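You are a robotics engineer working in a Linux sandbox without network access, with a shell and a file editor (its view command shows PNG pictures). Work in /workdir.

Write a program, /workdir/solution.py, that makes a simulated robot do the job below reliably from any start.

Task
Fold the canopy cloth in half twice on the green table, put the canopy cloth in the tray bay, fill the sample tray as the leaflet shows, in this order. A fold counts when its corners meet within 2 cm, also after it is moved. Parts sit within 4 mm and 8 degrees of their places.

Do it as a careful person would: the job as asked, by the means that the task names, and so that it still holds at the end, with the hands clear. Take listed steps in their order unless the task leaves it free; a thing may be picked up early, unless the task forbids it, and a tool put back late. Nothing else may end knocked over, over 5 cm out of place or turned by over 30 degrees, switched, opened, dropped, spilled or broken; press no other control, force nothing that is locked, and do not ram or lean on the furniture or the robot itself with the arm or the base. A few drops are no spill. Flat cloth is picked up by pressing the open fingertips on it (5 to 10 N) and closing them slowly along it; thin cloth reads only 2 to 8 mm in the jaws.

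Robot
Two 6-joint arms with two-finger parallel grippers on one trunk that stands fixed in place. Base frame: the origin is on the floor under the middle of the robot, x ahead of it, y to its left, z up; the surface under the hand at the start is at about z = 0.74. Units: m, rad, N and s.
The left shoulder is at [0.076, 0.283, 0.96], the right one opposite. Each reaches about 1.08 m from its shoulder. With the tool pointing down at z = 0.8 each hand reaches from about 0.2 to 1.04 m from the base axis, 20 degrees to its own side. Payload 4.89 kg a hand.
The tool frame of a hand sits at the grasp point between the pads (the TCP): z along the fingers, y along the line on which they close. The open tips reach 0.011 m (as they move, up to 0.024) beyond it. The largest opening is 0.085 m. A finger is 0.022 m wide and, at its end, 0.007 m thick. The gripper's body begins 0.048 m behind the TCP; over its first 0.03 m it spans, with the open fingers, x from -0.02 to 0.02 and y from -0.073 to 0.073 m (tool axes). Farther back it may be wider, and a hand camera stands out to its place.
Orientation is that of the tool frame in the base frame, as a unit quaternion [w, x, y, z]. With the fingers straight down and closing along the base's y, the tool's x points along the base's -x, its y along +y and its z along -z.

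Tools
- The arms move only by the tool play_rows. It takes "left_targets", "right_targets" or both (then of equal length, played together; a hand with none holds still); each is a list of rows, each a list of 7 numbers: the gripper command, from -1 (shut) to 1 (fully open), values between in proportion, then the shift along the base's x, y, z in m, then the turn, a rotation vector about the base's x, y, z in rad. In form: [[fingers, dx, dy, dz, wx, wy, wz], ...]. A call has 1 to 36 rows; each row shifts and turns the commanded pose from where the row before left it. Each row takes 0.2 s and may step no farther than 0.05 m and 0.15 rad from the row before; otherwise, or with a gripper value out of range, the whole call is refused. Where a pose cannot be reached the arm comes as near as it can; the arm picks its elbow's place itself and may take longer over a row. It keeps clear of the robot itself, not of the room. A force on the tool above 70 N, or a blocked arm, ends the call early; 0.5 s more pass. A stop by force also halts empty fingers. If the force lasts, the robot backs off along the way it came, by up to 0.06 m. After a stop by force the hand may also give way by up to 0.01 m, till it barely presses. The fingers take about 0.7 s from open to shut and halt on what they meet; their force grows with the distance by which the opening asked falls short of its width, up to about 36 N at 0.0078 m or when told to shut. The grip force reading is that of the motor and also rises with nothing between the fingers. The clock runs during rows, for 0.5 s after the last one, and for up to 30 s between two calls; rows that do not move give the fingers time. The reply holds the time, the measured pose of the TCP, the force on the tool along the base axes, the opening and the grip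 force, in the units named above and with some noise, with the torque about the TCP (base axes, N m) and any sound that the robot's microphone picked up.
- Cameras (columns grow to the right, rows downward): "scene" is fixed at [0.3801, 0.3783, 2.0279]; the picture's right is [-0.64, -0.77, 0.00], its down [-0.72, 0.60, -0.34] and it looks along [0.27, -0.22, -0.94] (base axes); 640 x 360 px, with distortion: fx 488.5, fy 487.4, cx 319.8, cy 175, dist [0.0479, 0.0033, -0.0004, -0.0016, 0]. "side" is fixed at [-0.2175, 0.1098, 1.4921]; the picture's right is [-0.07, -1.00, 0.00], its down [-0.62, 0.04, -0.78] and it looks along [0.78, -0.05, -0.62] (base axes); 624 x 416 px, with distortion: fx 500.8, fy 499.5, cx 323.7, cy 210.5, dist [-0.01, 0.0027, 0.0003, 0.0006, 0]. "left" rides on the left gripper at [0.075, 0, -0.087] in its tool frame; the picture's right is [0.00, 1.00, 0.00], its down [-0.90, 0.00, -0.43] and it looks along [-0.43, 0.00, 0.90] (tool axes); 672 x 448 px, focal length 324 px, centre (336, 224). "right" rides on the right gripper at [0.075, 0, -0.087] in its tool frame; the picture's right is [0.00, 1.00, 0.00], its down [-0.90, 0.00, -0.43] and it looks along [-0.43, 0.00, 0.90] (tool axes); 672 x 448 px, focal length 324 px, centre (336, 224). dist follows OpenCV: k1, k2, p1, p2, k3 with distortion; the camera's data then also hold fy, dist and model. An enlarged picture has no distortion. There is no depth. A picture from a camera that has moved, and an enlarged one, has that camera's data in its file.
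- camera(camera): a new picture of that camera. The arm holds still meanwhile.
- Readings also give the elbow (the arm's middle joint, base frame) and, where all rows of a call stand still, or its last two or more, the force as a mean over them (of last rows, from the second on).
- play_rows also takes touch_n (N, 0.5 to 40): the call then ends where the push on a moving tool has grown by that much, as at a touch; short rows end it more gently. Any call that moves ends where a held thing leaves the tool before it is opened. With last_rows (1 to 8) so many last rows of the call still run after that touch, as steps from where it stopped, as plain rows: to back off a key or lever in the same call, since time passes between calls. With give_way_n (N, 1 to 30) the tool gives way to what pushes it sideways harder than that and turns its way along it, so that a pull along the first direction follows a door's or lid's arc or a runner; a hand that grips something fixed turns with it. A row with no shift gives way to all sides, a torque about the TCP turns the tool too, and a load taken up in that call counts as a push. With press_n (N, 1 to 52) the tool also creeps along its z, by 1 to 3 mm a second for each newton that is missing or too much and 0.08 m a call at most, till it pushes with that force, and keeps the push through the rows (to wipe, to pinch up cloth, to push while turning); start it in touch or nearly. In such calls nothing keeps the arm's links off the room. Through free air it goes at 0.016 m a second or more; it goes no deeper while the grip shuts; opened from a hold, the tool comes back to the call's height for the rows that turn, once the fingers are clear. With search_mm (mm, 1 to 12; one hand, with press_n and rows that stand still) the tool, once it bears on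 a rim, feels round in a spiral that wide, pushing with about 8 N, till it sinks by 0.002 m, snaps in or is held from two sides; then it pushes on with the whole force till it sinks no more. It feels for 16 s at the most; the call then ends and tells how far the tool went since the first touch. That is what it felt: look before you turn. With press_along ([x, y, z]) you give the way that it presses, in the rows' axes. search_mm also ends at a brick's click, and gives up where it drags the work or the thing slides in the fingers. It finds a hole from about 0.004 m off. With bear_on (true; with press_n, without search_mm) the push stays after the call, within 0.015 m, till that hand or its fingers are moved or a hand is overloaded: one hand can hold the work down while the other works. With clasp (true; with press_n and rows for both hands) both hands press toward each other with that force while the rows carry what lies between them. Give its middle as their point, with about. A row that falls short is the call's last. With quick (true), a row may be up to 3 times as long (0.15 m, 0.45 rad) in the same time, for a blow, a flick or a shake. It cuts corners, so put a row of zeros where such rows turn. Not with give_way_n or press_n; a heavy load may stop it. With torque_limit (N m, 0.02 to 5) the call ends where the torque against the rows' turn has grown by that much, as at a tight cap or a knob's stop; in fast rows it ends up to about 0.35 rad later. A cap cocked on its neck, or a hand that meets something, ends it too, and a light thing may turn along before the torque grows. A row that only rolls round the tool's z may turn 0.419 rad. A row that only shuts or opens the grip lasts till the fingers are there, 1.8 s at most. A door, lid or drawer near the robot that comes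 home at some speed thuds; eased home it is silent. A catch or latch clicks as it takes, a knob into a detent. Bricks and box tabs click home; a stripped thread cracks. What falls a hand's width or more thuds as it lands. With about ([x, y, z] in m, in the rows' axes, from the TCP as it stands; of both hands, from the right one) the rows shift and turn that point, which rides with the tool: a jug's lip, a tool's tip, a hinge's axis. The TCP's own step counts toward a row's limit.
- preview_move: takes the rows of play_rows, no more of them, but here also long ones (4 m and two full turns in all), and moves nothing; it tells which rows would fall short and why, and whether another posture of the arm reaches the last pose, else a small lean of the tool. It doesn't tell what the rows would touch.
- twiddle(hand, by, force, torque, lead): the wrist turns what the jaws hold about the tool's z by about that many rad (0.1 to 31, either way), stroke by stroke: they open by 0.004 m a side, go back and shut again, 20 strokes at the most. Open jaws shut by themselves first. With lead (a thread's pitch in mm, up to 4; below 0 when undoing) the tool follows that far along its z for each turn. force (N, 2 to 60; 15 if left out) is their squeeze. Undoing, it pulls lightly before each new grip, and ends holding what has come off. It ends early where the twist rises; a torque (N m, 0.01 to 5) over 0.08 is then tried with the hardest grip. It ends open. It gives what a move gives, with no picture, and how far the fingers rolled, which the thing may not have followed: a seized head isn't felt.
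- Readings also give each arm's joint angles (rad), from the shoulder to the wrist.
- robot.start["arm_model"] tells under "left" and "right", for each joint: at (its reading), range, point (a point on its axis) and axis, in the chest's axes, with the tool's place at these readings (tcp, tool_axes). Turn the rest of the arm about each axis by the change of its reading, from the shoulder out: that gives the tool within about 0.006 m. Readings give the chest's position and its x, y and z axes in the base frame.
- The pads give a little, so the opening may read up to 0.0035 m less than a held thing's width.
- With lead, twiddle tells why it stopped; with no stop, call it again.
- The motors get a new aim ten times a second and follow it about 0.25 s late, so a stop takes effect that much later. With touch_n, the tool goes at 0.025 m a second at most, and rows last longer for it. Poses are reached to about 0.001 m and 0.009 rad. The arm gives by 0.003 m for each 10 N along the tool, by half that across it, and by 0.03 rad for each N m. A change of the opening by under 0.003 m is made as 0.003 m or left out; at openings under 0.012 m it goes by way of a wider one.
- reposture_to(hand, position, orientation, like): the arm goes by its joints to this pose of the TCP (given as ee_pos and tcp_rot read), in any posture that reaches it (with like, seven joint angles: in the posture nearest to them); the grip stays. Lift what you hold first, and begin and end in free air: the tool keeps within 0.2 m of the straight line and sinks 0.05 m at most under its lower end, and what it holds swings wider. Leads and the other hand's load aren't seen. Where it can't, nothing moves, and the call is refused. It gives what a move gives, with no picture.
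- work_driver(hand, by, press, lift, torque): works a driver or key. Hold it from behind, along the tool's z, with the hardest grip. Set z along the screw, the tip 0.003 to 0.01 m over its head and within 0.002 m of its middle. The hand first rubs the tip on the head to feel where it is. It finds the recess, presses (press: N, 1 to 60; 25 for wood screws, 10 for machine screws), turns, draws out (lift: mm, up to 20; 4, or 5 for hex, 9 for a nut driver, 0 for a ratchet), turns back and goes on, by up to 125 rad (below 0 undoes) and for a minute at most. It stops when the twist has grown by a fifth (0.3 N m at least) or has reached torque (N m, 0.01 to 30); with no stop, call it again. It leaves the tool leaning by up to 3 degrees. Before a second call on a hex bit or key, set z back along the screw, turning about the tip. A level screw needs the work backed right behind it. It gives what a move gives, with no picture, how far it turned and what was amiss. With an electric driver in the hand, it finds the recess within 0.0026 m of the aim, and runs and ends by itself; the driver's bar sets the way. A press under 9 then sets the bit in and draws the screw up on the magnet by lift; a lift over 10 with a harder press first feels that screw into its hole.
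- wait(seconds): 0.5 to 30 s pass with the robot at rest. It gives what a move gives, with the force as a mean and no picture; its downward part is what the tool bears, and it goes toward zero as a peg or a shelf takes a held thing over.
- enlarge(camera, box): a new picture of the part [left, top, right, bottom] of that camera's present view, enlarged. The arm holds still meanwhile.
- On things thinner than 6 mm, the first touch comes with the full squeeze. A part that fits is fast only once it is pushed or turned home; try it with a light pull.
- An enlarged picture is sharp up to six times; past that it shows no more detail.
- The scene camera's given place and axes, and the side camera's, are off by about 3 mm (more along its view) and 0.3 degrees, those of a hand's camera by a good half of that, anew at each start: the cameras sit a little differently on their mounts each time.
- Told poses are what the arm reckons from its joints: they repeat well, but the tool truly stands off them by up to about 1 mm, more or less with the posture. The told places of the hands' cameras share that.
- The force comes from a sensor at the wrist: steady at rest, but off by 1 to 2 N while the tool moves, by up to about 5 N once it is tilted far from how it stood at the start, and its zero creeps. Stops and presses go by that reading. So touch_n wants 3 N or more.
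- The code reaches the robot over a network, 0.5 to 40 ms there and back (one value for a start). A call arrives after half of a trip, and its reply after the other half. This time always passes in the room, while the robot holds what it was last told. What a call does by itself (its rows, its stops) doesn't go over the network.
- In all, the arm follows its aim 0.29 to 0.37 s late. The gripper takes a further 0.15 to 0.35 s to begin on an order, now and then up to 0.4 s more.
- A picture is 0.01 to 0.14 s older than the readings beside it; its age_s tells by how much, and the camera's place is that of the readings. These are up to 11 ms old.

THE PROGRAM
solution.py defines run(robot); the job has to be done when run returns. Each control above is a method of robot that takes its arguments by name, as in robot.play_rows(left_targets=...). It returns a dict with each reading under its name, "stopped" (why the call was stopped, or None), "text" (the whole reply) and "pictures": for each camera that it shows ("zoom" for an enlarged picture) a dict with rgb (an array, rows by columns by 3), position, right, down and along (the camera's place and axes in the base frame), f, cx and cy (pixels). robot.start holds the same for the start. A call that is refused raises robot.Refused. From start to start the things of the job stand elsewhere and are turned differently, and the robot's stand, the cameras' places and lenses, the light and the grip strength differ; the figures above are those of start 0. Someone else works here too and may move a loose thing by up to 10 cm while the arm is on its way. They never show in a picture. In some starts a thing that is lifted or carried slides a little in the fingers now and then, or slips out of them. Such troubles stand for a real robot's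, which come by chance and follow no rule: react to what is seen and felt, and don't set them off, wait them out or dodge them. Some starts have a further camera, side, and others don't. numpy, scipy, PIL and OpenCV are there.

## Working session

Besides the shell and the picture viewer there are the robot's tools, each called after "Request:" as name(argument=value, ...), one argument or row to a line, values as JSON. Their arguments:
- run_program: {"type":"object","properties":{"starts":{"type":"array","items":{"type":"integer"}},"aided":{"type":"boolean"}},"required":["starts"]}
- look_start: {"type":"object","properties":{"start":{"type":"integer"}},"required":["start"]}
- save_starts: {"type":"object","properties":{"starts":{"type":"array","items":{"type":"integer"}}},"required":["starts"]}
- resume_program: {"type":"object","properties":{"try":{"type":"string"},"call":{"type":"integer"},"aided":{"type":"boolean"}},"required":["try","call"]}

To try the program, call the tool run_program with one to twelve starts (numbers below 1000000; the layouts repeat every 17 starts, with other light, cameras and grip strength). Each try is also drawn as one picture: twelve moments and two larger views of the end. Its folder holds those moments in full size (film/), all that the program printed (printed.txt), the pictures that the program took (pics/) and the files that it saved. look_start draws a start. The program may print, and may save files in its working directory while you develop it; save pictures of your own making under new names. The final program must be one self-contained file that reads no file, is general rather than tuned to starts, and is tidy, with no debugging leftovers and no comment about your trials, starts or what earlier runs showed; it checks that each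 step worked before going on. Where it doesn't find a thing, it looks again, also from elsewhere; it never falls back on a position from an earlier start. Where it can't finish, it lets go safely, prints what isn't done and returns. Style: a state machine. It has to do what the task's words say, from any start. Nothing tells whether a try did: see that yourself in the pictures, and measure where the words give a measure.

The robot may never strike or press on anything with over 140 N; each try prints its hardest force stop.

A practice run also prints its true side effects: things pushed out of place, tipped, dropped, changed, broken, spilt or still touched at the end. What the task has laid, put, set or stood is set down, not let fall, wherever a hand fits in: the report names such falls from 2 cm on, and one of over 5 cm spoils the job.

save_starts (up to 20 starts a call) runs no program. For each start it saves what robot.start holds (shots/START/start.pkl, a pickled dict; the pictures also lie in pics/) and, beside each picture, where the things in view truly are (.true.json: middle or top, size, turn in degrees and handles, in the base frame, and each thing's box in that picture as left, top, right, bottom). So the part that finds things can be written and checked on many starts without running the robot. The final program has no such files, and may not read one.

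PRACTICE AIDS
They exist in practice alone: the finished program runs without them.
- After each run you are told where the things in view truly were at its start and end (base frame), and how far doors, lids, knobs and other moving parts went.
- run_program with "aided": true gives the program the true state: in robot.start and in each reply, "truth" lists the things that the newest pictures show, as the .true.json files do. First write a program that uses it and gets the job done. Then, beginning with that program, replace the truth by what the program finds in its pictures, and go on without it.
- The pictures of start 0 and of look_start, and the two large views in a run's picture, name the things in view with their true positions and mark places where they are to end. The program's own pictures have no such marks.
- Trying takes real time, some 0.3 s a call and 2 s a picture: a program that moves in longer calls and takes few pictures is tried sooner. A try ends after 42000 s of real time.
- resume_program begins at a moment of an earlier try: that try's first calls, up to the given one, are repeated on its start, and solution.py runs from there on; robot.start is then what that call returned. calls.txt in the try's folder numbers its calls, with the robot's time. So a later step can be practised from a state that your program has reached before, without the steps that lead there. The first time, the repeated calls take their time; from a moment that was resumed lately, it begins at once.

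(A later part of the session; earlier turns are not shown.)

```bash
cd /workdir/src; cat f_fill.py
```

```text
# ---------------------------------------------------------------- handling the parts

class Grip(collections.namedtuple("Grip", "yaw pitch height bite width opening")):
    """The hand on a part: how far up its axis the pads are, how far the fingertips go past that, and the jaws."""

    SQUEEZE = 0.011

    def on(self, part):
        pose = Pose(part.placed(self.height * UP), self.yaw, self.pitch * toward(self.yaw))
        return pose.backed(finger_length(self.width) - self.bite)


# A part's next move: the grip where it is, the grip at the goal, the part at the goal, and whether that is its socket.
Move = collections.namedtuple("Move", "start end goal seats")


class Planner:
    """Chooses how a part is taken, where it goes, and by which way."""

    HAND = "right"
    CLEAR, GAP, BITE = 0.1, 0.02, 0.012

    def __init__(self, rig, tray):
        self.rig, self.tray = rig, tray

    def home(self, part):
        """A copy of the part in its socket."""
        return part.standing(self.tray.place(SOCKETS[part.socket][0], FLOOR))

    def hover(self, pose):
        return pose.backed(self.CLEAR / -pose.axes[2, 2])

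    def sunk(self, part, grip):
        """How deep the fingertips would be in the table or the plate."""
        pose = grip.on(part)
        fingers = pose.p + hand_outline(grip.width)[0] @ pose.axes.T
        return -min(self.rig.blocks[name].gap(fingers).min() for name in Rig.FLOORS)

    def _room(self, part, grip):
        """The least gap for the open hand on and over the part, up to 1 cm, or -1 if it does not reach there."""
        rig, pose = self.rig, grip.on(part)
        poses = [pose, pose.moved(self.CLEAR * UP), self.hover(pose)]
        if not all(rig.reaches(self.HAND, pose) for pose in poses):
            return -1.0
        return min(0.01, *(rig.room(self.HAND, pose, grip.opening, [part.name]) for pose in poses))

    def _grips(self, part, yaws, pitches, depths, width, opening):
        """(merit, grip) for each yaw and pitch that has room, at the first (height, bite) that stays off the floor."""
        rig, now = self.rig, self.rig.pose(self.HAND)
        roll, bearing = wrap(now.yaw - rig.bearing(self.HAND, now.p)), rig.bearing(self.HAND, part.foot)
        for yaw in yaws:
            for pitch in pitches:
                grips = (Grip(yaw, pitch, *depth, width, min(opening, JAW_MAX)) for depth in depths)
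                grip = next((grip for grip in grips if self.sunk(part, grip) < -0.001), None)
                room = self._room(part, grip) if grip else -1.0
                if room > 0.0012:
                    yield room + 0.5 * grip.bite - 0.001 * abs(wrap(yaw - bearing) - roll), grip

    def move(self, part):
        """The move that brings the part nearest to being seated, or None."""
        if part.upright():
            return self._move_upright(part)
        options = itertools.chain(self._across(part, 0.0, 0.013), self._endwise(part), *(
            self._across(part, askew, spare) for spare in (0.013, 0.005) for askew in (0.01, 0.25, -0.25, 0.5, -0.5, 0.7, -0.7)))
        return self._to_free_spot(part, options)

    def _move_upright(self, part):
        rig, kind, goal = self.rig, part.kind, self.home(part)
        bearings = [rig.bearing(self.HAND, foot) for foot in (part.foot, goal.foot)]
        yaws = bearings[0] + np.radians(np.arange(0, 360, 7.5))
        if kind is KINDS["handle"] and part.turn is not None:
            yaws = part.turn + np.radians(np.add.outer([0, 180], [0, 15, -15, 30, -30, 38, -38, 44, -44]).ravel())
        depths = [(kind.hold + self.BITE, bite) for bite in (self.BITE, 0.009, 0.006)]
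        socket_room = functools.cache(lambda grip: self._room(goal, grip) if self.sunk(goal, grip) < 0.006 else -1.0)
        direct, other = [], []
        for spare, lean in itertools.product((0.01, 0.006), np.arange(0.0, 0.95, 0.1)):
            if direct and max(merit for merit, _ in direct) > 0.024 - 0.03 * lean or other and spare < 0.01 and not lean:
                break
            for merit, grip in self._grips(part, yaws, {lean, -lean}, depths, kind.width, kind.width + spare):
                other.append((merit - 0.03 * lean, grip))
                for yaw in self._socket_yaws(part, grip.yaw):
                    end = grip._replace(yaw=yaw, opening=kind.width + 0.005)
                    if socket_room(end) > 0.0005:
                        twist = abs(wrap(yaw - bearings[1]) - wrap(grip.yaw - bearings[0]))
                        direct.append((other[-1][0] + socket_room(end) - 0.0005 * twist, Move(grip, end, goal, True)))
        if direct:
            return max(direct, key=lambda option: option[0])[1]
        return self._to_free_spot(part, [(grip, grip.pitch, None) for _, grip in sorted(other, reverse=True)])

    def _socket_yaws(self, part, yaw):
        """The yaws at the socket that turn the part as the leaflet shows, if it is taken at this yaw."""
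        period = part.kind.period
        if period is None or part.turn is None:
            return self.tray.frame.yaw + np.radians(np.arange(0, 360, 15))
        return yaw + self.tray.frame.yaw + BUTTON_HEADING - part.turn + np.arange(0, 2 * np.pi - 0.01, period)

    def _across(self, part, askew, spare):
        """Options for a toppled part with the jaws on its sides: first to stand it up, then to lay it elsewhere."""
        kind, axis = part.kind, part.axes[:, 2]
        yaws = heading(axis) + askew + np.radians(np.arange(0, 360, 30 if axis[2] < -0.98 else 180))
        opening = 2 * kind.radius / np.cos(askew) + 0.03 * abs(askew) + spare
        standing, laying = [], []
        for most in (0.008, 0.004):
            depths = list(itertools.product((kind.waist, kind.hold + self.BITE), np.arange(most, -0.001, -0.002)))
            for merit, grip in self._grips(part, yaws, np.arange(-1.0, 1.01, 0.1), depths, kind.width, opening):
                side = np.copysign(1.0, axis[:2] @ toward(grip.yaw))
                for options, rest, way in [(laying, np.pi / 2, np.pi * (side < 0))] + [(standing, 0.0, None)] * (abs(askew) < 0.1):
                    pitch = grip.pitch + side * (part.tilt() - rest)
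                    if abs(pitch) < 1.05:
                        options.append((merit - 0.02 * (grip.pitch ** 2 + pitch ** 2), (grip, pitch, way)))
        for options in (standing, laying):
            yield from (option for _, option in sorted(options, key=lambda entry: -entry[0]))

    def _endwise(self, part):
        """Options for laying a lying part elsewhere with the jaws on its ends."""
        kind, axis = part.kind, part.axes[:, 2]
        yaws = heading(axis) + np.array([0.5, -0.5] if abs(axis[2]) < 0.25 else []) * np.pi
        depths = [(kind.height / 2, bite) for bite in (0.01, 0.006, 0.003)]
        grips = self._grips(part, yaws, np.arange(-0.8, 0.81, 0.1), depths, kind.height, kind.height + 0.012)
        for _, grip in sorted(grips, key=lambda entry: 0.02 * entry[1].pitch ** 2 - entry[0]):
            yield grip, grip.pitch, heading(axis) - grip.yaw

    def aside(self, part, move):
        """The move that stands a held part on the table instead, or None."""
        return self._to_free_spot(part, [(move.start._replace(yaw=move.end.yaw), move.end.pitch, None)])

    def _free_spots(self, part):
        """Clear places near the part and its socket, where the hand can come from any side."""
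        rig, found = self.rig, []
        spots = Grid([-0.1, FRONT + 0.05], [TABLE[0] / 2 - 0.05, 0.05], 0.02).points().reshape(-1, 3)
        space = np.min([block.beside(spots) for name, block in rig.blocks.items() if name not in ("table", part.name)], 0)
        cost = sum(np.linalg.norm(spots - foot, axis=1) for foot in (part.foot, self.home(part).foot)) / 2
        cost += 3 * np.maximum(rig.blocks["table"].beside(spots), -0.1) - 10 * np.minimum(space, 0.06 if part.upright() else 0.08)
        for k in np.argsort(cost):
            bearing = rig.bearing(self.HAND, spots[k])
            far = at(spots[k, :2] + 0.02 * toward(bearing), 0.18)
            if space[k] > part.kind.radius + 0.015 and all(norm(spots[k] - spot) > 0.035 for spot in found) \
                    and all(rig.reaches(self.HAND, Pose(far, bearing + turn)) for turn in (-2, 0, 2)):
                found.append(spots[k])
                if len(found) == 6:
                    break
        return found

    def _to_free_spot(self, part, options):
        """The first option that has room at a free spot, or None.

        An option is a grip, the pitch at the end, and where the part then points, from the hand's yaw;
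        None for that if it stands. It is laid with its top toward the robot, from where it is easy to stand up.
        """
        spots = self._free_spots(part)
        for grip, pitch, way in options:
            for spot in spots:
                wanted, most = (grip.yaw, 180) if way is None else (self.rig.bearing(self.HAND, spot) + np.pi - way, 60)
                for turn in sorted(np.radians(np.arange(-most, most + 1, 20)), key=abs):
                    end, goal = grip._replace(yaw=wanted + turn, pitch=pitch), part.standing(spot)
                    if way is not None:
                        goal = part.posed(at(spot, part.kind.radius), Rotation.from_euler("yz", [np.pi / 2, end.yaw + way]).as_matrix())
                    if self.sunk(goal, end) > -0.001:
                        break
                    if self._room(goal, end) > 0.006:
                        return Move(grip, end, goal, False)
        return None

    def _track(self, part, start, end):
        """Four points over the table, joined by a way that keeps off tall things, the cloth and the edges."""
        rig, grid = self.rig, Grid(-TABLE / 2 - 0.1, TABLE / 2 + 0.1, 0.01)
        points = grid.points()
        ground = np.max([block.top * (block.beside(points) < (0.08 if name == "leaflet" else part.kind.radius + 0.018))
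                         for name, block in rig.blocks.items() if name != part.name], 0)
        root = rig.frame.from_base(rig.arms[self.HAND].root)[:2]
        beyond = np.linalg.norm(points[..., :2] - root, axis=-1) - max(norm(start - root), norm(end - root), 0.75)
        toll = 1 + (ground / 0.025) ** 2 + 20 * inside(self.tray.frame.from_base(points), BAY_SIZE + 0.04, BAY)
        toll += 300 * np.maximum(rig.blocks["table"].beside(points) + 0.06, 0) + 3000 * np.maximum(beyond, 0)
        best, chance = np.linspace(start, end, 4), np.random.default_rng(0)
        for spread in (0.1, 0.05, 0.02, 0.01):
            tracks = best + np.pad(spread * chance.standard_normal((300, 2, 2)), ((1, 0), (1, 1), (0, 0)))
            tolls = grid.read(toll, np.linspace(tracks[:, :-1], tracks[:, 1:], 30)).mean(0)
            best = tracks[(tolls * np.linalg.norm(np.diff(tracks, axis=1), axis=-1)).sum(1).argmin()]
        return best

    def _clear(self, part, load, width, pose):
        """The pose at the height where the load has a gap under it and the hand has room, and that room."""
        points = pose.p + load @ pose.axes.T
        rise = max(block.top - points[(block.beside(points) < 0.01) | (name == "table"), 2].min(initial=1.0)
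                   for name, block in self.rig.blocks.items() if name not in (part.name, "leaflet"))
        pose = pose.moved((rise + self.GAP) * UP)
        while True:
            room = self.rig.room(self.HAND, pose, width, [part.name])
            if room > 0.01 or (pose.p + load @ pose.axes.T)[:, 2].min() > self.CLEAR:
                return pose, min(room, 0.01)
            pose = pose.moved(0.01 * UP)

    def way(self, part, move):
        """Poses that carry the held part to over its goal, never far over what lies beneath it."""
        rig = self.rig
        start, end = (rig.unwound(self.HAND, pose) for pose in (rig.pose(self.HAND), move.end.on(move.goal)))
        load = (move.goal.points() - end.p) @ end.axes
        track = self._track(part, start.p[:2], end.p[:2])
        along = np.cumsum([0, *np.linalg.norm(np.diff(track, axis=0), axis=1)])
        turns = np.array([[start.yaw, start.lean @ toward(start.yaw)], [end.yaw, move.end.pitch]])
        steps = np.linspace(0, 1, 2 + int(along[-1] / 0.015 + np.abs(turns[1] - turns[0]).sum() / 0.2))
        ways = []
        for going, turning in ((steps, steps), (1.5 * steps, 2 * steps - 1), (1.5 * steps - 0.5, 2 * steps)):
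            places = np.column_stack([np.interp(going * along[-1], along, track[:, k]) for k in (0, 1)])
            angles = turns[0] + np.clip(turning, 0, 1)[:, None] * (turns[1] - turns[0])
            poses, rooms = zip(*[self._clear(part, load, move.end.width, Pose(at(xy, 0.1), yaw, pitch * toward(yaw)))
                                 for xy, (yaw, pitch) in zip(places, angles)])
            heights = ndimage.grey_dilation([pose.p[2] for pose in poses], structure=[-0.05, -0.025, 0, 0, 0, -0.025, -0.05], mode="nearest")
            poses = [pose.placed(at(pose.p, z)) for pose, z in zip(poses, heights)]
            ways.append((min(rooms) - max(0, max(rig.posture(self.HAND, pose).stretch for pose in poses) - Rig.STRETCH), poses))
            if ways[-1][0] >= 0.01:
                break
        return max(ways, key=lambda way: way[0])[1]


class Filler:
    """Looks at the parts, takes them from the table and sets them into their sockets."""

    HAND = Planner.HAND
    SLANTED = np.array([-0.47, 0.0, 0.883])

    def __init__(self, rig, tray):
        self.rig, self.tray = rig, tray
        self.planner = Planner(rig, tray)
        self.parts = [Part(*step) for step in LEAFLET]
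        self.wide = None

    def note_places(self):
        """Brings the things that the arms keep clear of up to date."""
        frame, blocks = self.tray.frame, {name: self.rig.blocks[name] for name in ("table", "leaflet")}
        blocks["plate"] = Block(frame.origin, TRAY, PLATE, frame.yaw)
        for k, side in enumerate(np.array([(1, 0), (-1, 0), (0, 1), (0, -1)])):
            blocks[f"rim {k}"] = Block(self.tray.place(side * (TRAY / 2 - 0.003)), np.where(side, 0.006, TRAY), RIM, frame.yaw)
        for part in self.parts:
            if part.seated:
                part.take_pose(self.planner.home(part))
            if part.foot is not None:
                blocks[part.name] = part.block()
        self.rig.blocks = blocks

    def besides(self, part):
        """Everything that may hide the part."""
        return [other for other in self.parts if other is not part and other.foot is not None] + [self.rig.blocks["leaflet"]]

    def travel(self, pose, jaws):
        """Takes the empty hand to a pose over the parts, round the leaflet if that is in the way."""
        rig, start = self.rig, self.rig.pose(self.HAND)
        rig.jaws[self.HAND], top = jaws, max(start.p[2], pose.p[2])
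        ways = [[pose]] + [[end.placed([end.p[0] + aside, min(end.p[1], front), top + rise]) for end in (start, pose)] + [pose]
                           for aside, front, rise in ((0.0, 1.0, 0.0), (0.02, -0.03, 0.0), (0.07, -0.05, 0.03))]
        rig.go(self.HAND, *max(ways, key=lambda way: min(rig.room_along(self.HAND, way), 0.02)))

    # -- looking

    def survey(self, spots):
        rig, views = self.rig, []
        for spot in spots:
            bearing = rig.bearing(self.HAND, at(spot, 0))
            self.travel(rig.facing(self.HAND, at(spot, 0), 0.45, np.pi * (np.cos(bearing) < 0)), JAW_MAX)
            views.append(rig.view(self.HAND))
        return views

    def see_tray(self, view, afresh=False):
        """Brings the tray's place up to date; False if the view does not show it."""
        view = view.without([part for part in self.parts if part.foot is not None])
        found = self.tray.follow(view, (0.006, 0.003, 0.0015)) or afresh and self.tray.search(view)
        self.note_places()
        return found

    def _close_up(self, part, spare):
        """Tints of an enlarged picture of the part and of so much around it."""
        self.wide = self.rig.view(self.HAND)
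        box = self.wide.box((part.points()[:, None] + spare * np.vstack([np.eye(3), -np.eye(3)])).reshape(-1, 3))
        return Tints(self.rig.view(self.HAND, box), self.tray, self.besides(part))

    def sight(self, part, grip):
        """Measures an upright part from over it; False if it does not show so there."""
        self.travel(self.planner.hover(grip.on(part)), grip.opening)
        tints = self._close_up(part, 0.009)
        fit, self.score = part.fitted(part.covers([tints]), (0.01, 0.005, 0.002), Part.SLIDING)
        part.take_pose(fit)
        return self.score > (0.15 if part.colour == "silver" else 0.33) and part.read_turn(tints.view)

    def crowded(self, part):
        """Whether the last picture shows something unknown beside the part."""
        things = self.besides(part) + [part, self.tray.block()]
        return Tints(self.wide, self.tray, things).strange_area(part.foot, 0.07) > 0.00015

    def is_home(self, part):
        off = part.foot - self.planner.home(part).foot
        if not part.upright() or norm(off[:2]) > 0.005 or abs(off[2]) > 0.006:
            return False
        return part.kind is not KINDS["handle"] or abs(wrap(part.turn - self.tray.frame.yaw - BUTTON_HEADING)) < np.radians(6)

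    def _look_from(self, part, yaw, pitch=0.0):
        rig, bearing = self.rig, self.rig.bearing(self.HAND, part.middle())
        poses = [rig.facing(self.HAND, part.middle(), distance, bearing + np.clip(wrap(yaw + turn - bearing), -2.4, 2.4), self.SLANTED, pitch)
                 for distance in (0.27, 0.33, 0.42, 0.55) for turn in (0.0, 0.5, -0.5)]
        self.travel(max(poses, key=lambda pose: min(rig.room(self.HAND, pose, JAW_MAX), 0.025)), JAW_MAX)
        return self._close_up(part, 0.055 - part.kind.radius)

    def examine(self, part):
        """Looks at the part from three sides to find how it stands or lies; False if it is not there."""
        bearing = self.rig.bearing(self.HAND, part.middle())
        sights = [self._look_from(part, bearing + turn) for turn in (-2.0, 0.0, 2.0)]
        self.score = part.examine(sights)
        if self.score < 0.25:
            return False
        if part.kind is KINDS["handle"]:
            if part.axes[:, 2] @ at(-toward(bearing), 1.5) < 0:
                part.take_pose(part.inverted())
            end = sights[1] if part.upright() else self._look_from(part, heading(-part.axes[:, 2]), 0.35)
            if not part.read_turn(end.view):
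                part.take_pose(part.inverted())
        if part.upright():
            floors = np.array([FLOOR, PLATE] if self.tray.block().beside(part.foot) < 0 else [0.0])
            part.take_pose(part.standing(at(part.middle(), floors[np.abs(floors - part.foot[2]).argmin()])))
            part.read_turn(sights[1].view)
        return True

    # -- the moves

    def holds(self, grip):
        return -Grip.SQUEEZE + 0.002 < self.rig.width(self.HAND) - grip.width < 0.009

    def pick(self, part, grip):
        """Closes the jaws on the part; False if the hand meets something first or finds nothing."""
        rig, pose = self.rig, grip.on(part)
        self.travel(pose.moved(Planner.CLEAR * UP), grip.opening)
        rig.go(self.HAND, pose.placed(at(pose.p, part.points()[:, 2].max() + 0.035)))
        if not rig.go(self.HAND, pose, touch_n=5):
            return False
        rig.set_jaws({self.HAND: grip.width - Grip.SQUEEZE})
        return self.holds(grip)

    def carry(self, part, move):
        """Lifts the held part and takes it to over its goal; False if the hand is stopped or has lost it."""
        first, *way = self.planner.way(part, move)
        return all(self.rig.go(self.HAND, *poses, speed=0.12) and self.holds(move.end) for poses in ([first], way))

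    def let_go(self, grip):
        rig = self.rig
        rig.set_jaws({self.HAND: grip.opening})
        pose = rig.pose(self.HAND)
        rig.go(self.HAND, pose.moved(0.03 * UP), speed=0.06)
        rig.go(self.HAND, pose.moved(Planner.CLEAR * UP))

    def release(self, grip):
        """Opens the hand where it is, after lowering what it may still hold until that touches."""
        if self.rig.jaws[self.HAND] < grip.width and self.holds(grip):
            self.rig.go(self.HAND, self.rig.pose(self.HAND).moved(-0.15 * UP), touch_n=3)
        self.let_go(grip)

    def lower(self, move):
        """Brings the held part straight down to its goal, or until it touches."""
        rig, pose, height = self.rig, move.end.on(move.goal), self.rig.pose(self.HAND).p[2]
        if rig.go(self.HAND, pose.placed(at(pose.p, height)), pose.placed(at(pose.p, min(height, pose.p[2] + 0.03))), speed=0.1):
            rig.go(self.HAND, pose.moved(-0.004 * UP), touch_n=3)

    def insert(self, move):
        """Lowers the held part into its socket, feeling for it if need be; False if it does not go in."""
        rig, bottom = self.rig, move.end.on(move.goal).p[2] + max(self.planner.sunk(move.goal, move.end), 0.0)
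        self.lower(move)
        for feeling in (dict(press_n=7, give_way_n=2), dict(press_n=8, search_mm=5)):
            if self.holds(move.end) and rig.pose(self.HAND).p[2] > bottom + 0.0035:
                rig.play({self.HAND: [rig.row(self.HAND)] * 4}, press_along=[0.0, 0.0, -1.0], **feeling)
        return self.holds(move.end) and rig.pose(self.HAND).p[2] <= bottom + 0.0035
```

```bash
cd /workdir/src; cat g_job.py; cat dbg.py; cat x_parts.py x_drop.py x_res.py
```

```text
# ---------------------------------------------------------------- the job

class Job:
    """The state machine: each state does one step, checks it and returns the next state."""

    OVERVIEW = (121, 0, 551, 287)

    def __init__(self, robot):
        self.rig = Rig(robot)
        self.tray = Tray()
        self.spreader = Spreader(self.rig, self.tray)
        self.folder = Folder(self.rig, self.tray)
        self.scooper = Scooper(self.rig, self.tray)
        self.filler = Filler(self.rig, self.tray)
        self.part = self.move = None
        self.sheet = None
        self.cloth_place = np.array([-0.06, -0.13])
        self.smoothed, self.tray_seen = False, True
        self.tries = collections.Counter()
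        self.undone = []

    def run(self):
        state = self.find_work_place
        while state:
            state = state()

    def spent(self, step, most):
        """Counts a try at this step; True once there have been too many."""
        self.tries[step] += 1
        return self.tries[step] > most

    def give_up(self, reason):
        self.undone.append(reason)
        return self.finish

    # -- the work place

    def find_work_place(self):
        rig = self.rig
        views = [View(rig.robot.start["pictures"]["scene"], rig.frame)]
        frame = find_table(views)
        if frame is None:
            rig.move({hand: [rig.pose(hand).moved(0.15 * UP)] for hand in HANDS})
            frame = find_table([rig.view(camera) for camera in rig.robot.start["pictures"]])
        if frame is None:
            self.undone.append("the green table was not found")
            return None
        rig.frame = frame
        rig.blocks["table"] = Block((0, 0), TABLE, 0.0)
        rig.blocks["parts"] = Block((0.475, 0.0), (0.26, 0.66), 0.08)
        rig.move({hand: [rig.pose(hand).moved(max(0.32 - rig.pose(hand).p[2], 0) * UP)] for hand in HANDS})
        return self.find_tray

    def find_tray(self):
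        rig = self.rig
        for target in ((0.1, -0.08), (0.25, -0.12), (-0.1, -0.1)):
            rig.make_way("left", rig.facing("left", at(target, 0), 0.62, np.pi / 2), JAW_MAX)
            error = table_error(rig.view("left"))
            if error:
                rig.frame = Frame(rig.frame.to_base(error.origin), rig.frame.yaw + error.yaw)
            view = rig.view("left")
            leaflet = Leaflet.search(view)
            if leaflet and self.tray.search(view):
                rig.blocks["leaflet"] = leaflet
                return self.calibrate
        return self.give_up("the sample tray and its leaflet were not found")

    def calibrate(self):
        """Finds how each hand's camera sits on its mount, from pictures of the sockets from several sides."""
        rig = self.rig
        for hand in HANDS:
            target, views = self.tray.place([0.0, -0.085], PLATE), []
            for turn, distance in ((-1.2, 0.42), (-1.2, 0.24), (0.0, 0.24), (1.2, 0.24)):
                rig.make_way(hand, rig.facing(hand, target, distance, rig.bearing(hand, target) + turn), JAW_MAX)
                views.append(rig.view(hand))
            rig.mounts[hand] = self.tray.calibrate(views)
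        rig.blocks["tray"] = self.tray.block()
        return self.inspect_flat

    # -- the cloth

    def see_cloth(self, distance=0.6, hand="left"):
        """Looks at the cloth from over it, from elsewhere if need be; False if it is not found."""
        rig = self.rig
        places = [self.cloth_place, (-0.05, -0.15), (0.2, -0.1), (-0.3, -0.1)]
        for _ in range(6):
            if not places:
                break
            place = places.pop(0)
            rig.make_way(hand, rig.facing(hand, at(place, 0), distance, np.pi / 2), JAW_MAX)
            self.sheet = Sheet(rig.view(hand, self.OVERVIEW), place, 0.28, self.tray)
            if self.sheet.found:
                self.cloth_place = self.sheet.middle
                if self.sheet.whole or norm(self.sheet.middle - place) < 0.01 and distance >= 0.6:
                    return True
                places.insert(0, self.sheet.middle)
            distance = 0.6
        return self.sheet.found

    def inspect_flat(self):
        if not self.see_cloth():
            return self.give_up("the cloth was not found")
        if self.sheet.area < 0.84 * SIDE ** 2:
            return self.spread
        if self.sheet.flaws().max() > 0.008 and not self.smoothed:
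            return self.smooth
        allowed = 0.012 + 0.0015 * self.tries["near miss"]
        if self.sheet.flaws().max() <= allowed and self.folder.grips(self.sheet, PINCH):
            return self.fold_once
        self.tries["near miss"] += self.spreader.laid
        return self.spread

    def spread(self):
        place = None if self.spent("spread", 15) else self.spreader.advance(self.sheet)
        if place is None:
            return self.give_up("the cloth could not be spread out")
        self.smoothed = not self.spreader.laid
        self.cloth_place = place
        return self.inspect_flat

    def smooth(self):
        corners, sides, flaws = self.sheet.corners(), self.sheet.sides(), self.sheet.flaws()
        for k in np.nonzero(flaws > 0.008)[0]:
            edges = [unit(corners[j % 4] - corners[k]) for j in (k + 1, k - 1)]
            for length, (along, aside) in zip(sides[[k, k - 1]], (edges, edges[::-1])):
                if length <= max(SIDE - 0.007, sides[[k, k - 1]].min()):
                    self.spreader.iron(corners[k], along, aside)
        self.smoothed = True
        return self.inspect_flat

    def fold_once(self):
        if self.spent("fold", 6):
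            return self.give_up("the cloth could not be folded")
        self.smoothed = False
        if not self.folder.fold(self.sheet, PINCH, 7):
            return self.inspect_flat
        self.cloth_place = np.array([self.folder.right_edge() - 0.14, -0.21])
        return self.turn_strip

    def turn_strip(self):
        rig = self.rig
        x = self.scooper.fold_place()
        rig.make_way("left", rig.facing("left", [x / 2, -0.255, 0.0], 0.35, np.pi / 2), JAW_MAX)
        view = rig.view("left")
        self.front, self.front2 = front_edge(view, x), front_edge(view, 0.0)
        if not self.see_cloth(0.45) or self.sheet.area > 0.6 * SIDE ** 2:
            return self.inspect_flat
        self.depth = self.sheet.sides()[[0, 2]].mean()
        self.cloth_place = np.array([x, self.front - Scooper.OVERHANG + self.depth / 2])
        self.folder.swing(self.sheet, -np.pi / 2, self.cloth_place)
        return self.fold_again

    def fold_again(self):
        if not self.see_cloth(0.5) or not self.scooper.fold(self.sheet, self.front, self.depth):
            return self.inspect_flat
        self.cloth_place = np.array([self.cloth_place[0], -0.26])
        return self.turn_packet

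    def turn_packet(self):
        if not self.see_cloth(0.35) or self.sheet.area > 0.35 * SIDE ** 2:
            return self.inspect_flat
        self.depth = self.sheet.sides()[[1, 3]].mean()
        self.cloth_place = np.array([0.0, self.front2 - Scooper.OVERHANG + self.depth / 2])
        self.folder.swing(self.sheet, np.pi, self.cloth_place)
        return self.stow

    def stow(self):
        self.see_cloth(0.35)
        if not self.scooper.stow(self.sheet, self.front2, self.depth):
            return self.give_up("the cloth could not be put in the bay")
        self.cloth_place = self.tray.place(BAY)[:2]
        return self.inspect_bay

    def inspect_bay(self):
        self.see_cloth(0.35, self.scooper.carrier())
        return self.survey

    # -- the parts

    def survey(self):
        """Finds the loose parts; after the first time it looks over the tray and the rest of the table too."""
        rig, filler, again = self.rig, self.filler, self.spent("survey", 1)
        rig.make_way("right", rig.pose("right"))
        views = filler.survey([(0.45, 0.14), (0.45, -0.08), (0.45, -0.29)])
        rig.blocks["leaflet"] = rig.blocks["leaflet"].refined(views[0])
        if again:
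            views += filler.survey([(0.2, -0.25), (0.2, -0.05), (-0.03, -0.17)])
            any(filler.see_tray(view, afresh=True) for view in views[3:])
        find_parts(filler.parts, views, self.tray, [rig.blocks["leaflet"]])
        filler.note_places()
        return self.next_part

    def next_part(self):
        part = self.part = next((part for part in self.filler.parts if not part.seated), None)
        if part is None:
            return self.finish
        if self.spent(part.name, 10):
            return self.give_up(f"the {part.name} and the parts after it are not in the tray")
        if part.foot is None:
            return self.survey
        return self.examine_part if part.doubtful else self.sight_part

    def lose_track(self):
        self.part.doubtful = True
        return self.survey

    def sight_part(self):
        filler, part = self.filler, self.part
        self.move = filler.planner.move(part)
        for _ in range(2):
            seen_from = self.move
            if seen_from is None or not filler.sight(part, seen_from.start):
                return self.lose_track
            if filler.crowded(part) and not self.spent(f"crowded {part.name}", 1):
                return self.survey
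            self.move = filler.planner.move(part)
            if self.move and abs(wrap(self.move.start.yaw - seen_from.start.yaw)) < 0.3:
                break
        return self.pick_part

    def examine_part(self):
        filler, part, spot = self.filler, self.part, self.part.middle()
        if not filler.examine(part):
            part.not_at.append(spot)
            return self.lose_track
        part.doubtful = False
        if filler.is_home(part):
            return self.count_part
        self.move = filler.planner.move(part)
        return self.pick_part

    def pick_part(self):
        if self.move is None:
            return self.lose_track
        if self.filler.pick(self.part, self.move.start):
            return self.carry_part
        return self.release_part

    def carry_part(self):
        if self.filler.carry(self.part, self.move):
            return self.seat_part if self.move.seats else self.set_part_down
        if self.filler.holds(self.move.end) and not self.spent(f"stopped {self.part.name}", 2):
            return self.carry_part
        return self.release_part

    def release_part(self):
        self.filler.release(self.move.start)
        return self.lose_track

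    def set_part_down(self):
        self.part.doubtful = not self.part.upright()
        self.filler.lower(self.move)
        self.filler.let_go(self.move.end)
        self.part.take_pose(self.move.goal)
        return self.next_part if self.tray_seen else self.survey

    def seat_part(self):
        filler, part, move, before = self.filler, self.part, self.move, self.tray.frame
        part.foot = move.goal.foot + self.rig.pose("right").p - move.end.on(move.goal).p
        self.tray_seen = filler.see_tray(self.rig.view("right")) or self.spent(f"tray for {part.name}", 1)
        end = move.end._replace(yaw=move.end.yaw + wrap(self.tray.frame.yaw - before.yaw))
        self.move = move._replace(end=end, goal=filler.planner.home(part))
        if self.tray_seen and filler.insert(self.move):
            filler.let_go(end)
            return self.check_seat
        aside = filler.holds(end) and filler.planner.aside(part, self.move)
        self.move = aside or self.move
        return self.carry_part if aside else self.release_part

    def check_seat(self):
        filler, part = self.filler, self.part
        part.take_pose(self.move.goal)
        shown = filler.sight(part, self.move.end)
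        filler.see_tray(filler.wide)
        if shown and filler.is_home(part):
            return self.count_part
        part.doubtful = True
        return self.next_part

    def count_part(self):
        self.part.seated = True
        self.tray.open.discard(self.part.socket)
        self.filler.note_places()
        return self.next_part

    def finish(self):
        rig = self.rig
        rig.move({hand: [rig.rest(hand)] for hand in HANDS})
        for reason in self.undone:
            print("Not done:", reason)


def run(robot):
    Job(robot).run()

import pickle, os, traceback
np.set_printoptions(precision=3, suppress=True, linewidth=200)
def start_no():
    try: return int(os.getcwd().split('start')[-1].split('_')[0].split('/')[0])
    except ValueError: return 0
PlainRig = Rig
class Rig(PlainRig):
    def __init__(s, robot):
        PlainRig.__init__(s, robot); s.T = {}; s.n = 0; s.log = []; s.notes = open('notes.txt', 'w')
        for t in robot.start.get('truth') or []: s.T[t['name']] = t
        for h in HANDS: s.jaws[h] = s.width(h)
    def note(s, *a):
        print(s.n, round(s.last['time']), *a, file=s.notes, flush=True)
    def view(s, camera, box=None):
        v = PlainRig.view(s, camera, box)
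        d = dict(v.__dict__); d['rgb'] = cv2.imencode('.png', v.rgb)[1]; d['free'] = cv2.imencode('.png', v.free)[1]
        T = {k: {a: (s.frame.from_base(b) if a in ('centre', 'top', 'own_corners') else b) for a, b in t.items()} for k, t in s.T.items()}
        pickle.dump((d, T, s.frame.yaw, {h: (s.pose(h).p, s.pose(h).yaw, s.pose(h).lean, s.width(h)) for h in HANDS}), open('view_%03d_%s.pkl' % (s.n, camera), 'wb'))
        return v
    def call(s, c, **k):
        r = PlainRig.call(s, c, **k); s.n += 1
        for t in r.get('truth') or []: s.T[t['name']] = t
        if c == 'play_rows':
            s.note(' '.join('%s %s F%s w%.1f' % (h[0], (s.tip(h) * 1000).round(), s.force(h).round(), s.width(h) * 1000) for h in HANDS if h + '_targets' in k), [x for x in k if 'targets' not in x])
            for l in r['text'].split('\n'):
                if not l.startswith(('time', 'left_', 'right_', 'chest', 'left joints', 'right joints')) and 'as much as was asked' not in l: s.note('  !', l[:200])
        return r
    def corners(s):
        return s.frame.from_base(s.T['canopy cloth']['own_corners']) if 'canopy cloth' in s.T else None
    def cloth(s):
        if 'canopy cloth' not in s.T: return ''
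        c = s.T['canopy cloth']; C = s.corners(); D = np.sort(np.linalg.norm(C[:, None] - C, axis=-1)[np.triu_indices(4, 1)])
        return '%s top%d pairs%s' % ((C * 1000).round().astype(int).tolist(), (c['top_z'] - .74) * 1000, (D[[0, 1, 5]] * 1000).round().astype(int).tolist())
    def snap(s, sh, tag):
        s.note('SNAP', tag, s.cloth(), *(('area%.2f' % (sh.area / SIDE ** 2), 'sides', (sh.sides() * 1000).round(), 'flaws', (sh.flaws() * 1000).round()) if sh.found else ()))
        pickle.dump((sh.__dict__ | {'grid': sh.grid.__dict__, 'stripes': sh.stripes.astype(np.float16), 'depth': None}, s.corners()), open('snap_%03d_%s.pkl' % (s.n, tag), 'wb'))
PlainFolder = Folder
class Folder(PlainFolder):
    def _centred(s, pose, sheet, view):
        q = PlainFolder._centred(s, pose, sheet, view); s.rig.note('CENTRE', ((q.p - pose.p) * 1000).round(1), 'lean', q.lean, s.rig.cloth()); return q
    def pinch(s, grips, force):
        ok = PlainFolder.pinch(s, grips, force)
        for h in grips: s.rig.view(h)
        s.rig.note('PINCHED', s.rig.cloth()); return ok
    def _lay_poses(s, hand, x, yaw):
        r = PlainFolder._lay_poses(s, hand, x, yaw); s.rig.note('LAY', hand, r and r[3].lean); return r
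PlainScooper = Scooper
class Scooper(PlainScooper):
    def spied(s, method, *a):
        rig = s.rig; play = rig.play; rig.note('FRONT', a[1:])
        def spy(rows, **k):
            ok = play(rows, **k); h = list(rows)[0]
            if rig.jaws[h] < 0.03 and len(rows) == 1: rig.view(h); rig.note('   ', rig.cloth())
            return ok
        rig.play = spy
        try: return method(s, *a)
        finally: del rig.play
    def stow(s, *a): return s.spied(PlainScooper.stow, *a)
    def fold(s, *a): return s.spied(PlainScooper.fold, *a)
PlainFiller = Filler
import time
class Planner(Planner):
    def move(s, part):
        t = time.process_time(); m = super().move(part)
        s.rig.note('PLAN', part.name, '%.1fs' % (time.process_time() - t), *((np.array(m.start), np.array(m.end[:2]), 'seat' if m.seats else m.goal.foot, 'tilt%d' % np.degrees(m.goal.tilt())) if m else ('NONE',))); return m
    def way(s, part, move):
        t = time.process_time(); w = super().way(part, move)
        s.rig.note('WAY', '%.1fs' % (time.process_time() - t), len(w), (np.array([p.p for p in w[::max(1, len(w) // 7)]]) * 1000).round().astype(int).tolist()); return w
class Filler(PlainFiller):
    def truth(s, part):
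        t = s.rig.T.get(part.name.replace(' ', ' sample '))
        return (s.rig.frame.from_base(t['centre']), np.radians(t['yaw']) - s.rig.frame.yaw, t['tilt']) if t else (np.zeros(3), 0, 0)
    def err(s, part):
        c, yaw, tilt = s.truth(part)
        if part.foot is None: return 'none'
        return '%s%s%s' % (((part.placed([0, 0, part.kind.height / 2]) - c) * 1000).round(1), '' if part.turn is None else ' turn%d' % np.degrees(wrap(part.turn - yaw, part.kind.period)), ' tilt%d/%d' % (np.degrees(part.tilt()), tilt) if tilt or part.tilt() else '')
    def note_places(s):
        c = s.rig.blocks.get('cloth'); PlainFiller.note_places(s)
        if c: s.rig.blocks['cloth'] = c
    def sight(s, part, grip):
        ok = PlainFiller.sight(s, part, grip); s.rig.note('SIGHT', part.name, ok, '%.2f' % s.score, s.err(part), (part.foot * 1000).round()); return ok
    def examine(s, part):
        ok = PlainFiller.examine(s, part); s.rig.note('EXAMINE', part.name, ok, '%.2f' % s.score, s.err(part), (part.foot * 1000).round(), part.axes[:, 2]); return ok
    def pick(s, part, grip):
        ok = PlainFiller.pick(s, part, grip); s.rig.note('PICK', part.name, ok, 'w%.1f' % (s.rig.width('right') * 1000)); return ok
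    def see_tray(s, *a, **k):
        ok = PlainFiller.see_tray(s, *a, **k); t = s.rig.T.get('sample tray', {'centre': np.zeros(3)})
        s.rig.note('TRAY', ok, (s.tray.frame.origin * 1000).round(1), round(np.degrees(s.tray.frame.yaw), 2), 'true', (s.rig.frame.from_base(t['centre']) * 1000).round(1)); return ok
    def insert(s, move):
        part = [p for p in s.parts if p.name == move.goal.name][0]
        s.rig.note('HELD', part.name, s.err(part))
        ok = PlainFiller.insert(s, move); s.rig.note('INSERT', part.name, ok, ((s.rig.pose('right').p - move.end.on(move.goal).p) * 1000).round(1)); return ok
plain_end = strip_end
def strip_end(view, frame):
    f = plain_end(view, frame); print('END', ((f.origin - frame.origin) * 1000).round(), (f.origin * 1000).round(), round(f.yaw, 2)); return f
def run_no():
    try: return int(os.getcwd().split('/')[-1][:3])
    except ValueError: return 0
def resumed(robot):
    J = DJob(robot); rig = J.rig
    rig.call('camera', camera='scene'); t = rig.T['green table']; yaw = np.radians(t['yaw'])
    rig.frame = Frame(t['top'], wrap(yaw + np.pi * (np.array(t['top'][:2]) @ left_of(toward(yaw)) < 0)))
    t = rig.T['sample tray']; J.tray.frame = Frame(at(rig.frame.from_base(t['centre']), 0), wrap(np.radians(t['yaw']) - rig.frame.yaw, np.pi))
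    rig.blocks.update({'table': Block((0, 0), TABLE, 0.0), 'parts': Block((0.475, 0.0), (0.26, 0.66), 0.08), 'tray': J.tray.block()})
    t = rig.T.get('leaflet'); rig.blocks['leaflet'] = Leaflet(Frame(at(rig.frame.from_base(t['centre']) - [0, 0.0965, 0], 0), np.radians(t['yaw']) - rig.frame.yaw)) if t else Leaflet(Frame([0.12, 0.095, 0], 0))
    J.cloth_place = rig.corners().mean(0)[:2] - [0, 0.05]
    return J
class DJob(Job):
    def see_cloth(s, *a):
        ok = Job.see_cloth(s, *a); s.rig.snap(s.sheet, s.before[:9] + '-' + s.now[:9])
        if ok: s.hist.append('%.2f' % (s.sheet.area / SIDE ** 2) + ('/%d' % (s.sheet.flaws().max() * 1000) if s.sheet.area > .84 * SIDE ** 2 else ''))
        if s.now not in ('inspect_flat',) and s.rig.cloth(): s.hist.append(s.rig.cloth().split('pairs')[1].replace(' ', ''))
        return ok
    def run(s, state=None, stop=()):
        state = state or s.find_work_place; s.hist = []; s.now = ''
        try:
            while state and state.__name__ not in stop:
                s.before, s.now = s.now, state.__name__; s.rig.note('STATE', s.now, s.rig.mounts if s.before == 'calibrate' else '')
                if s.now not in ('inspect_flat', 'find_work_place', 'find_tray', 'calibrate', 'spread'): s.hist.append({'sight_part': '.', 'pick_part': 'p', 'seat_part': 'S', 'set_part_down': 'A', 'next_part': '', 'carry_part': '', 'check_seat': '', 'count_part': '|', 'examine_part': 'E', 'release_part': '!', 'lose_track': '?'}.get(s.now, ' ' + s.now + ' '))
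                state = state()
                if s.now in ('turn_strip', 'turn_packet', 'fold_again') and state == s.inspect_flat: break
                if s.now == 'survey': s.rig.note('SURVEY', *[p.name + ' ' + s.filler.err(p) + ';' for p in s.filler.parts if not p.seated])
                if s.now == 'spread': s.hist.append('s' if s.spreader.slid else 'P%d' % len(s.spreader.known) if s.spreader.laid else 'miss')
        except Exception: print(traceback.format_exc()[-900:])
        print(' '.join(''.join(h if len(h) < 2 and h != 's' else ' ' + h + ' ' for h in s.hist).split()))
def run(robot):
    DJob(robot).run()
def run(robot):
    J = DJob(robot); J.run(stop=('inspect_flat',))
    C = J.rig.frame.from_base(J.rig.T['canopy cloth']['corners'])[:, :2]
    J.rig.blocks['cloth'] = Block((C.min(0) + C.max(0)) / 2, np.ptp(C, axis=0) + 0.02, 0.04)
    init = Tints.__init__
    Tints.__init__ = lambda s, view, tray, things=(): init(s, view, tray, list(things) + [J.rig.blocks['cloth']])
    practise(J)
    J.run(J.survey)
def practise(J): pass
def practise(J):
    F = J.filler; rig = J.rig; n = start_no(); rng = np.random.default_rng(n); carry = F.carry; done = set()
    pick = [rng.integers(4), 4 + rng.integers(2), 6 + rng.integers(2), 8 + rng.integers(2), 10 + rng.integers(2)]
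    F.parts[:] = [F.parts[k] for k in pick] + [p for k, p in enumerate(F.parts) if k not in pick]
    def dropping(part, move):
        if part.name in done: return carry(part, move)
        done.add(part.name); first, *way = F.planner.way(part, move); way = way[:max(1, int(len(way) * rng.uniform(0.35, 1.0)))]
        rig.go('right', first, speed=0.12); rig.go('right', *way, speed=0.12); p = rig.pose('right')
        for _ in range(20):
            q = Pose(p.p + 0.01 * UP, p.yaw, rng.choice([-1, 1]) * rng.uniform(0.3, 0.9) * toward(p.yaw))
            if rig.reaches('right', q) and rig.room('right', q, 0.05, [part.name]) > 0.005: rig.go('right', q); break
        rig.set_jaws({'right': part.kind.width + 0.02}); return False
    F.carry = dropping
    nxt = J.next_part
    def next_part(): return J.finish if sum(p.seated for p in F.parts) >= 5 else nxt()
    J.next_part = next_part
def run(robot):
    J = resumed(robot); J.run(J.turn_strip)
```

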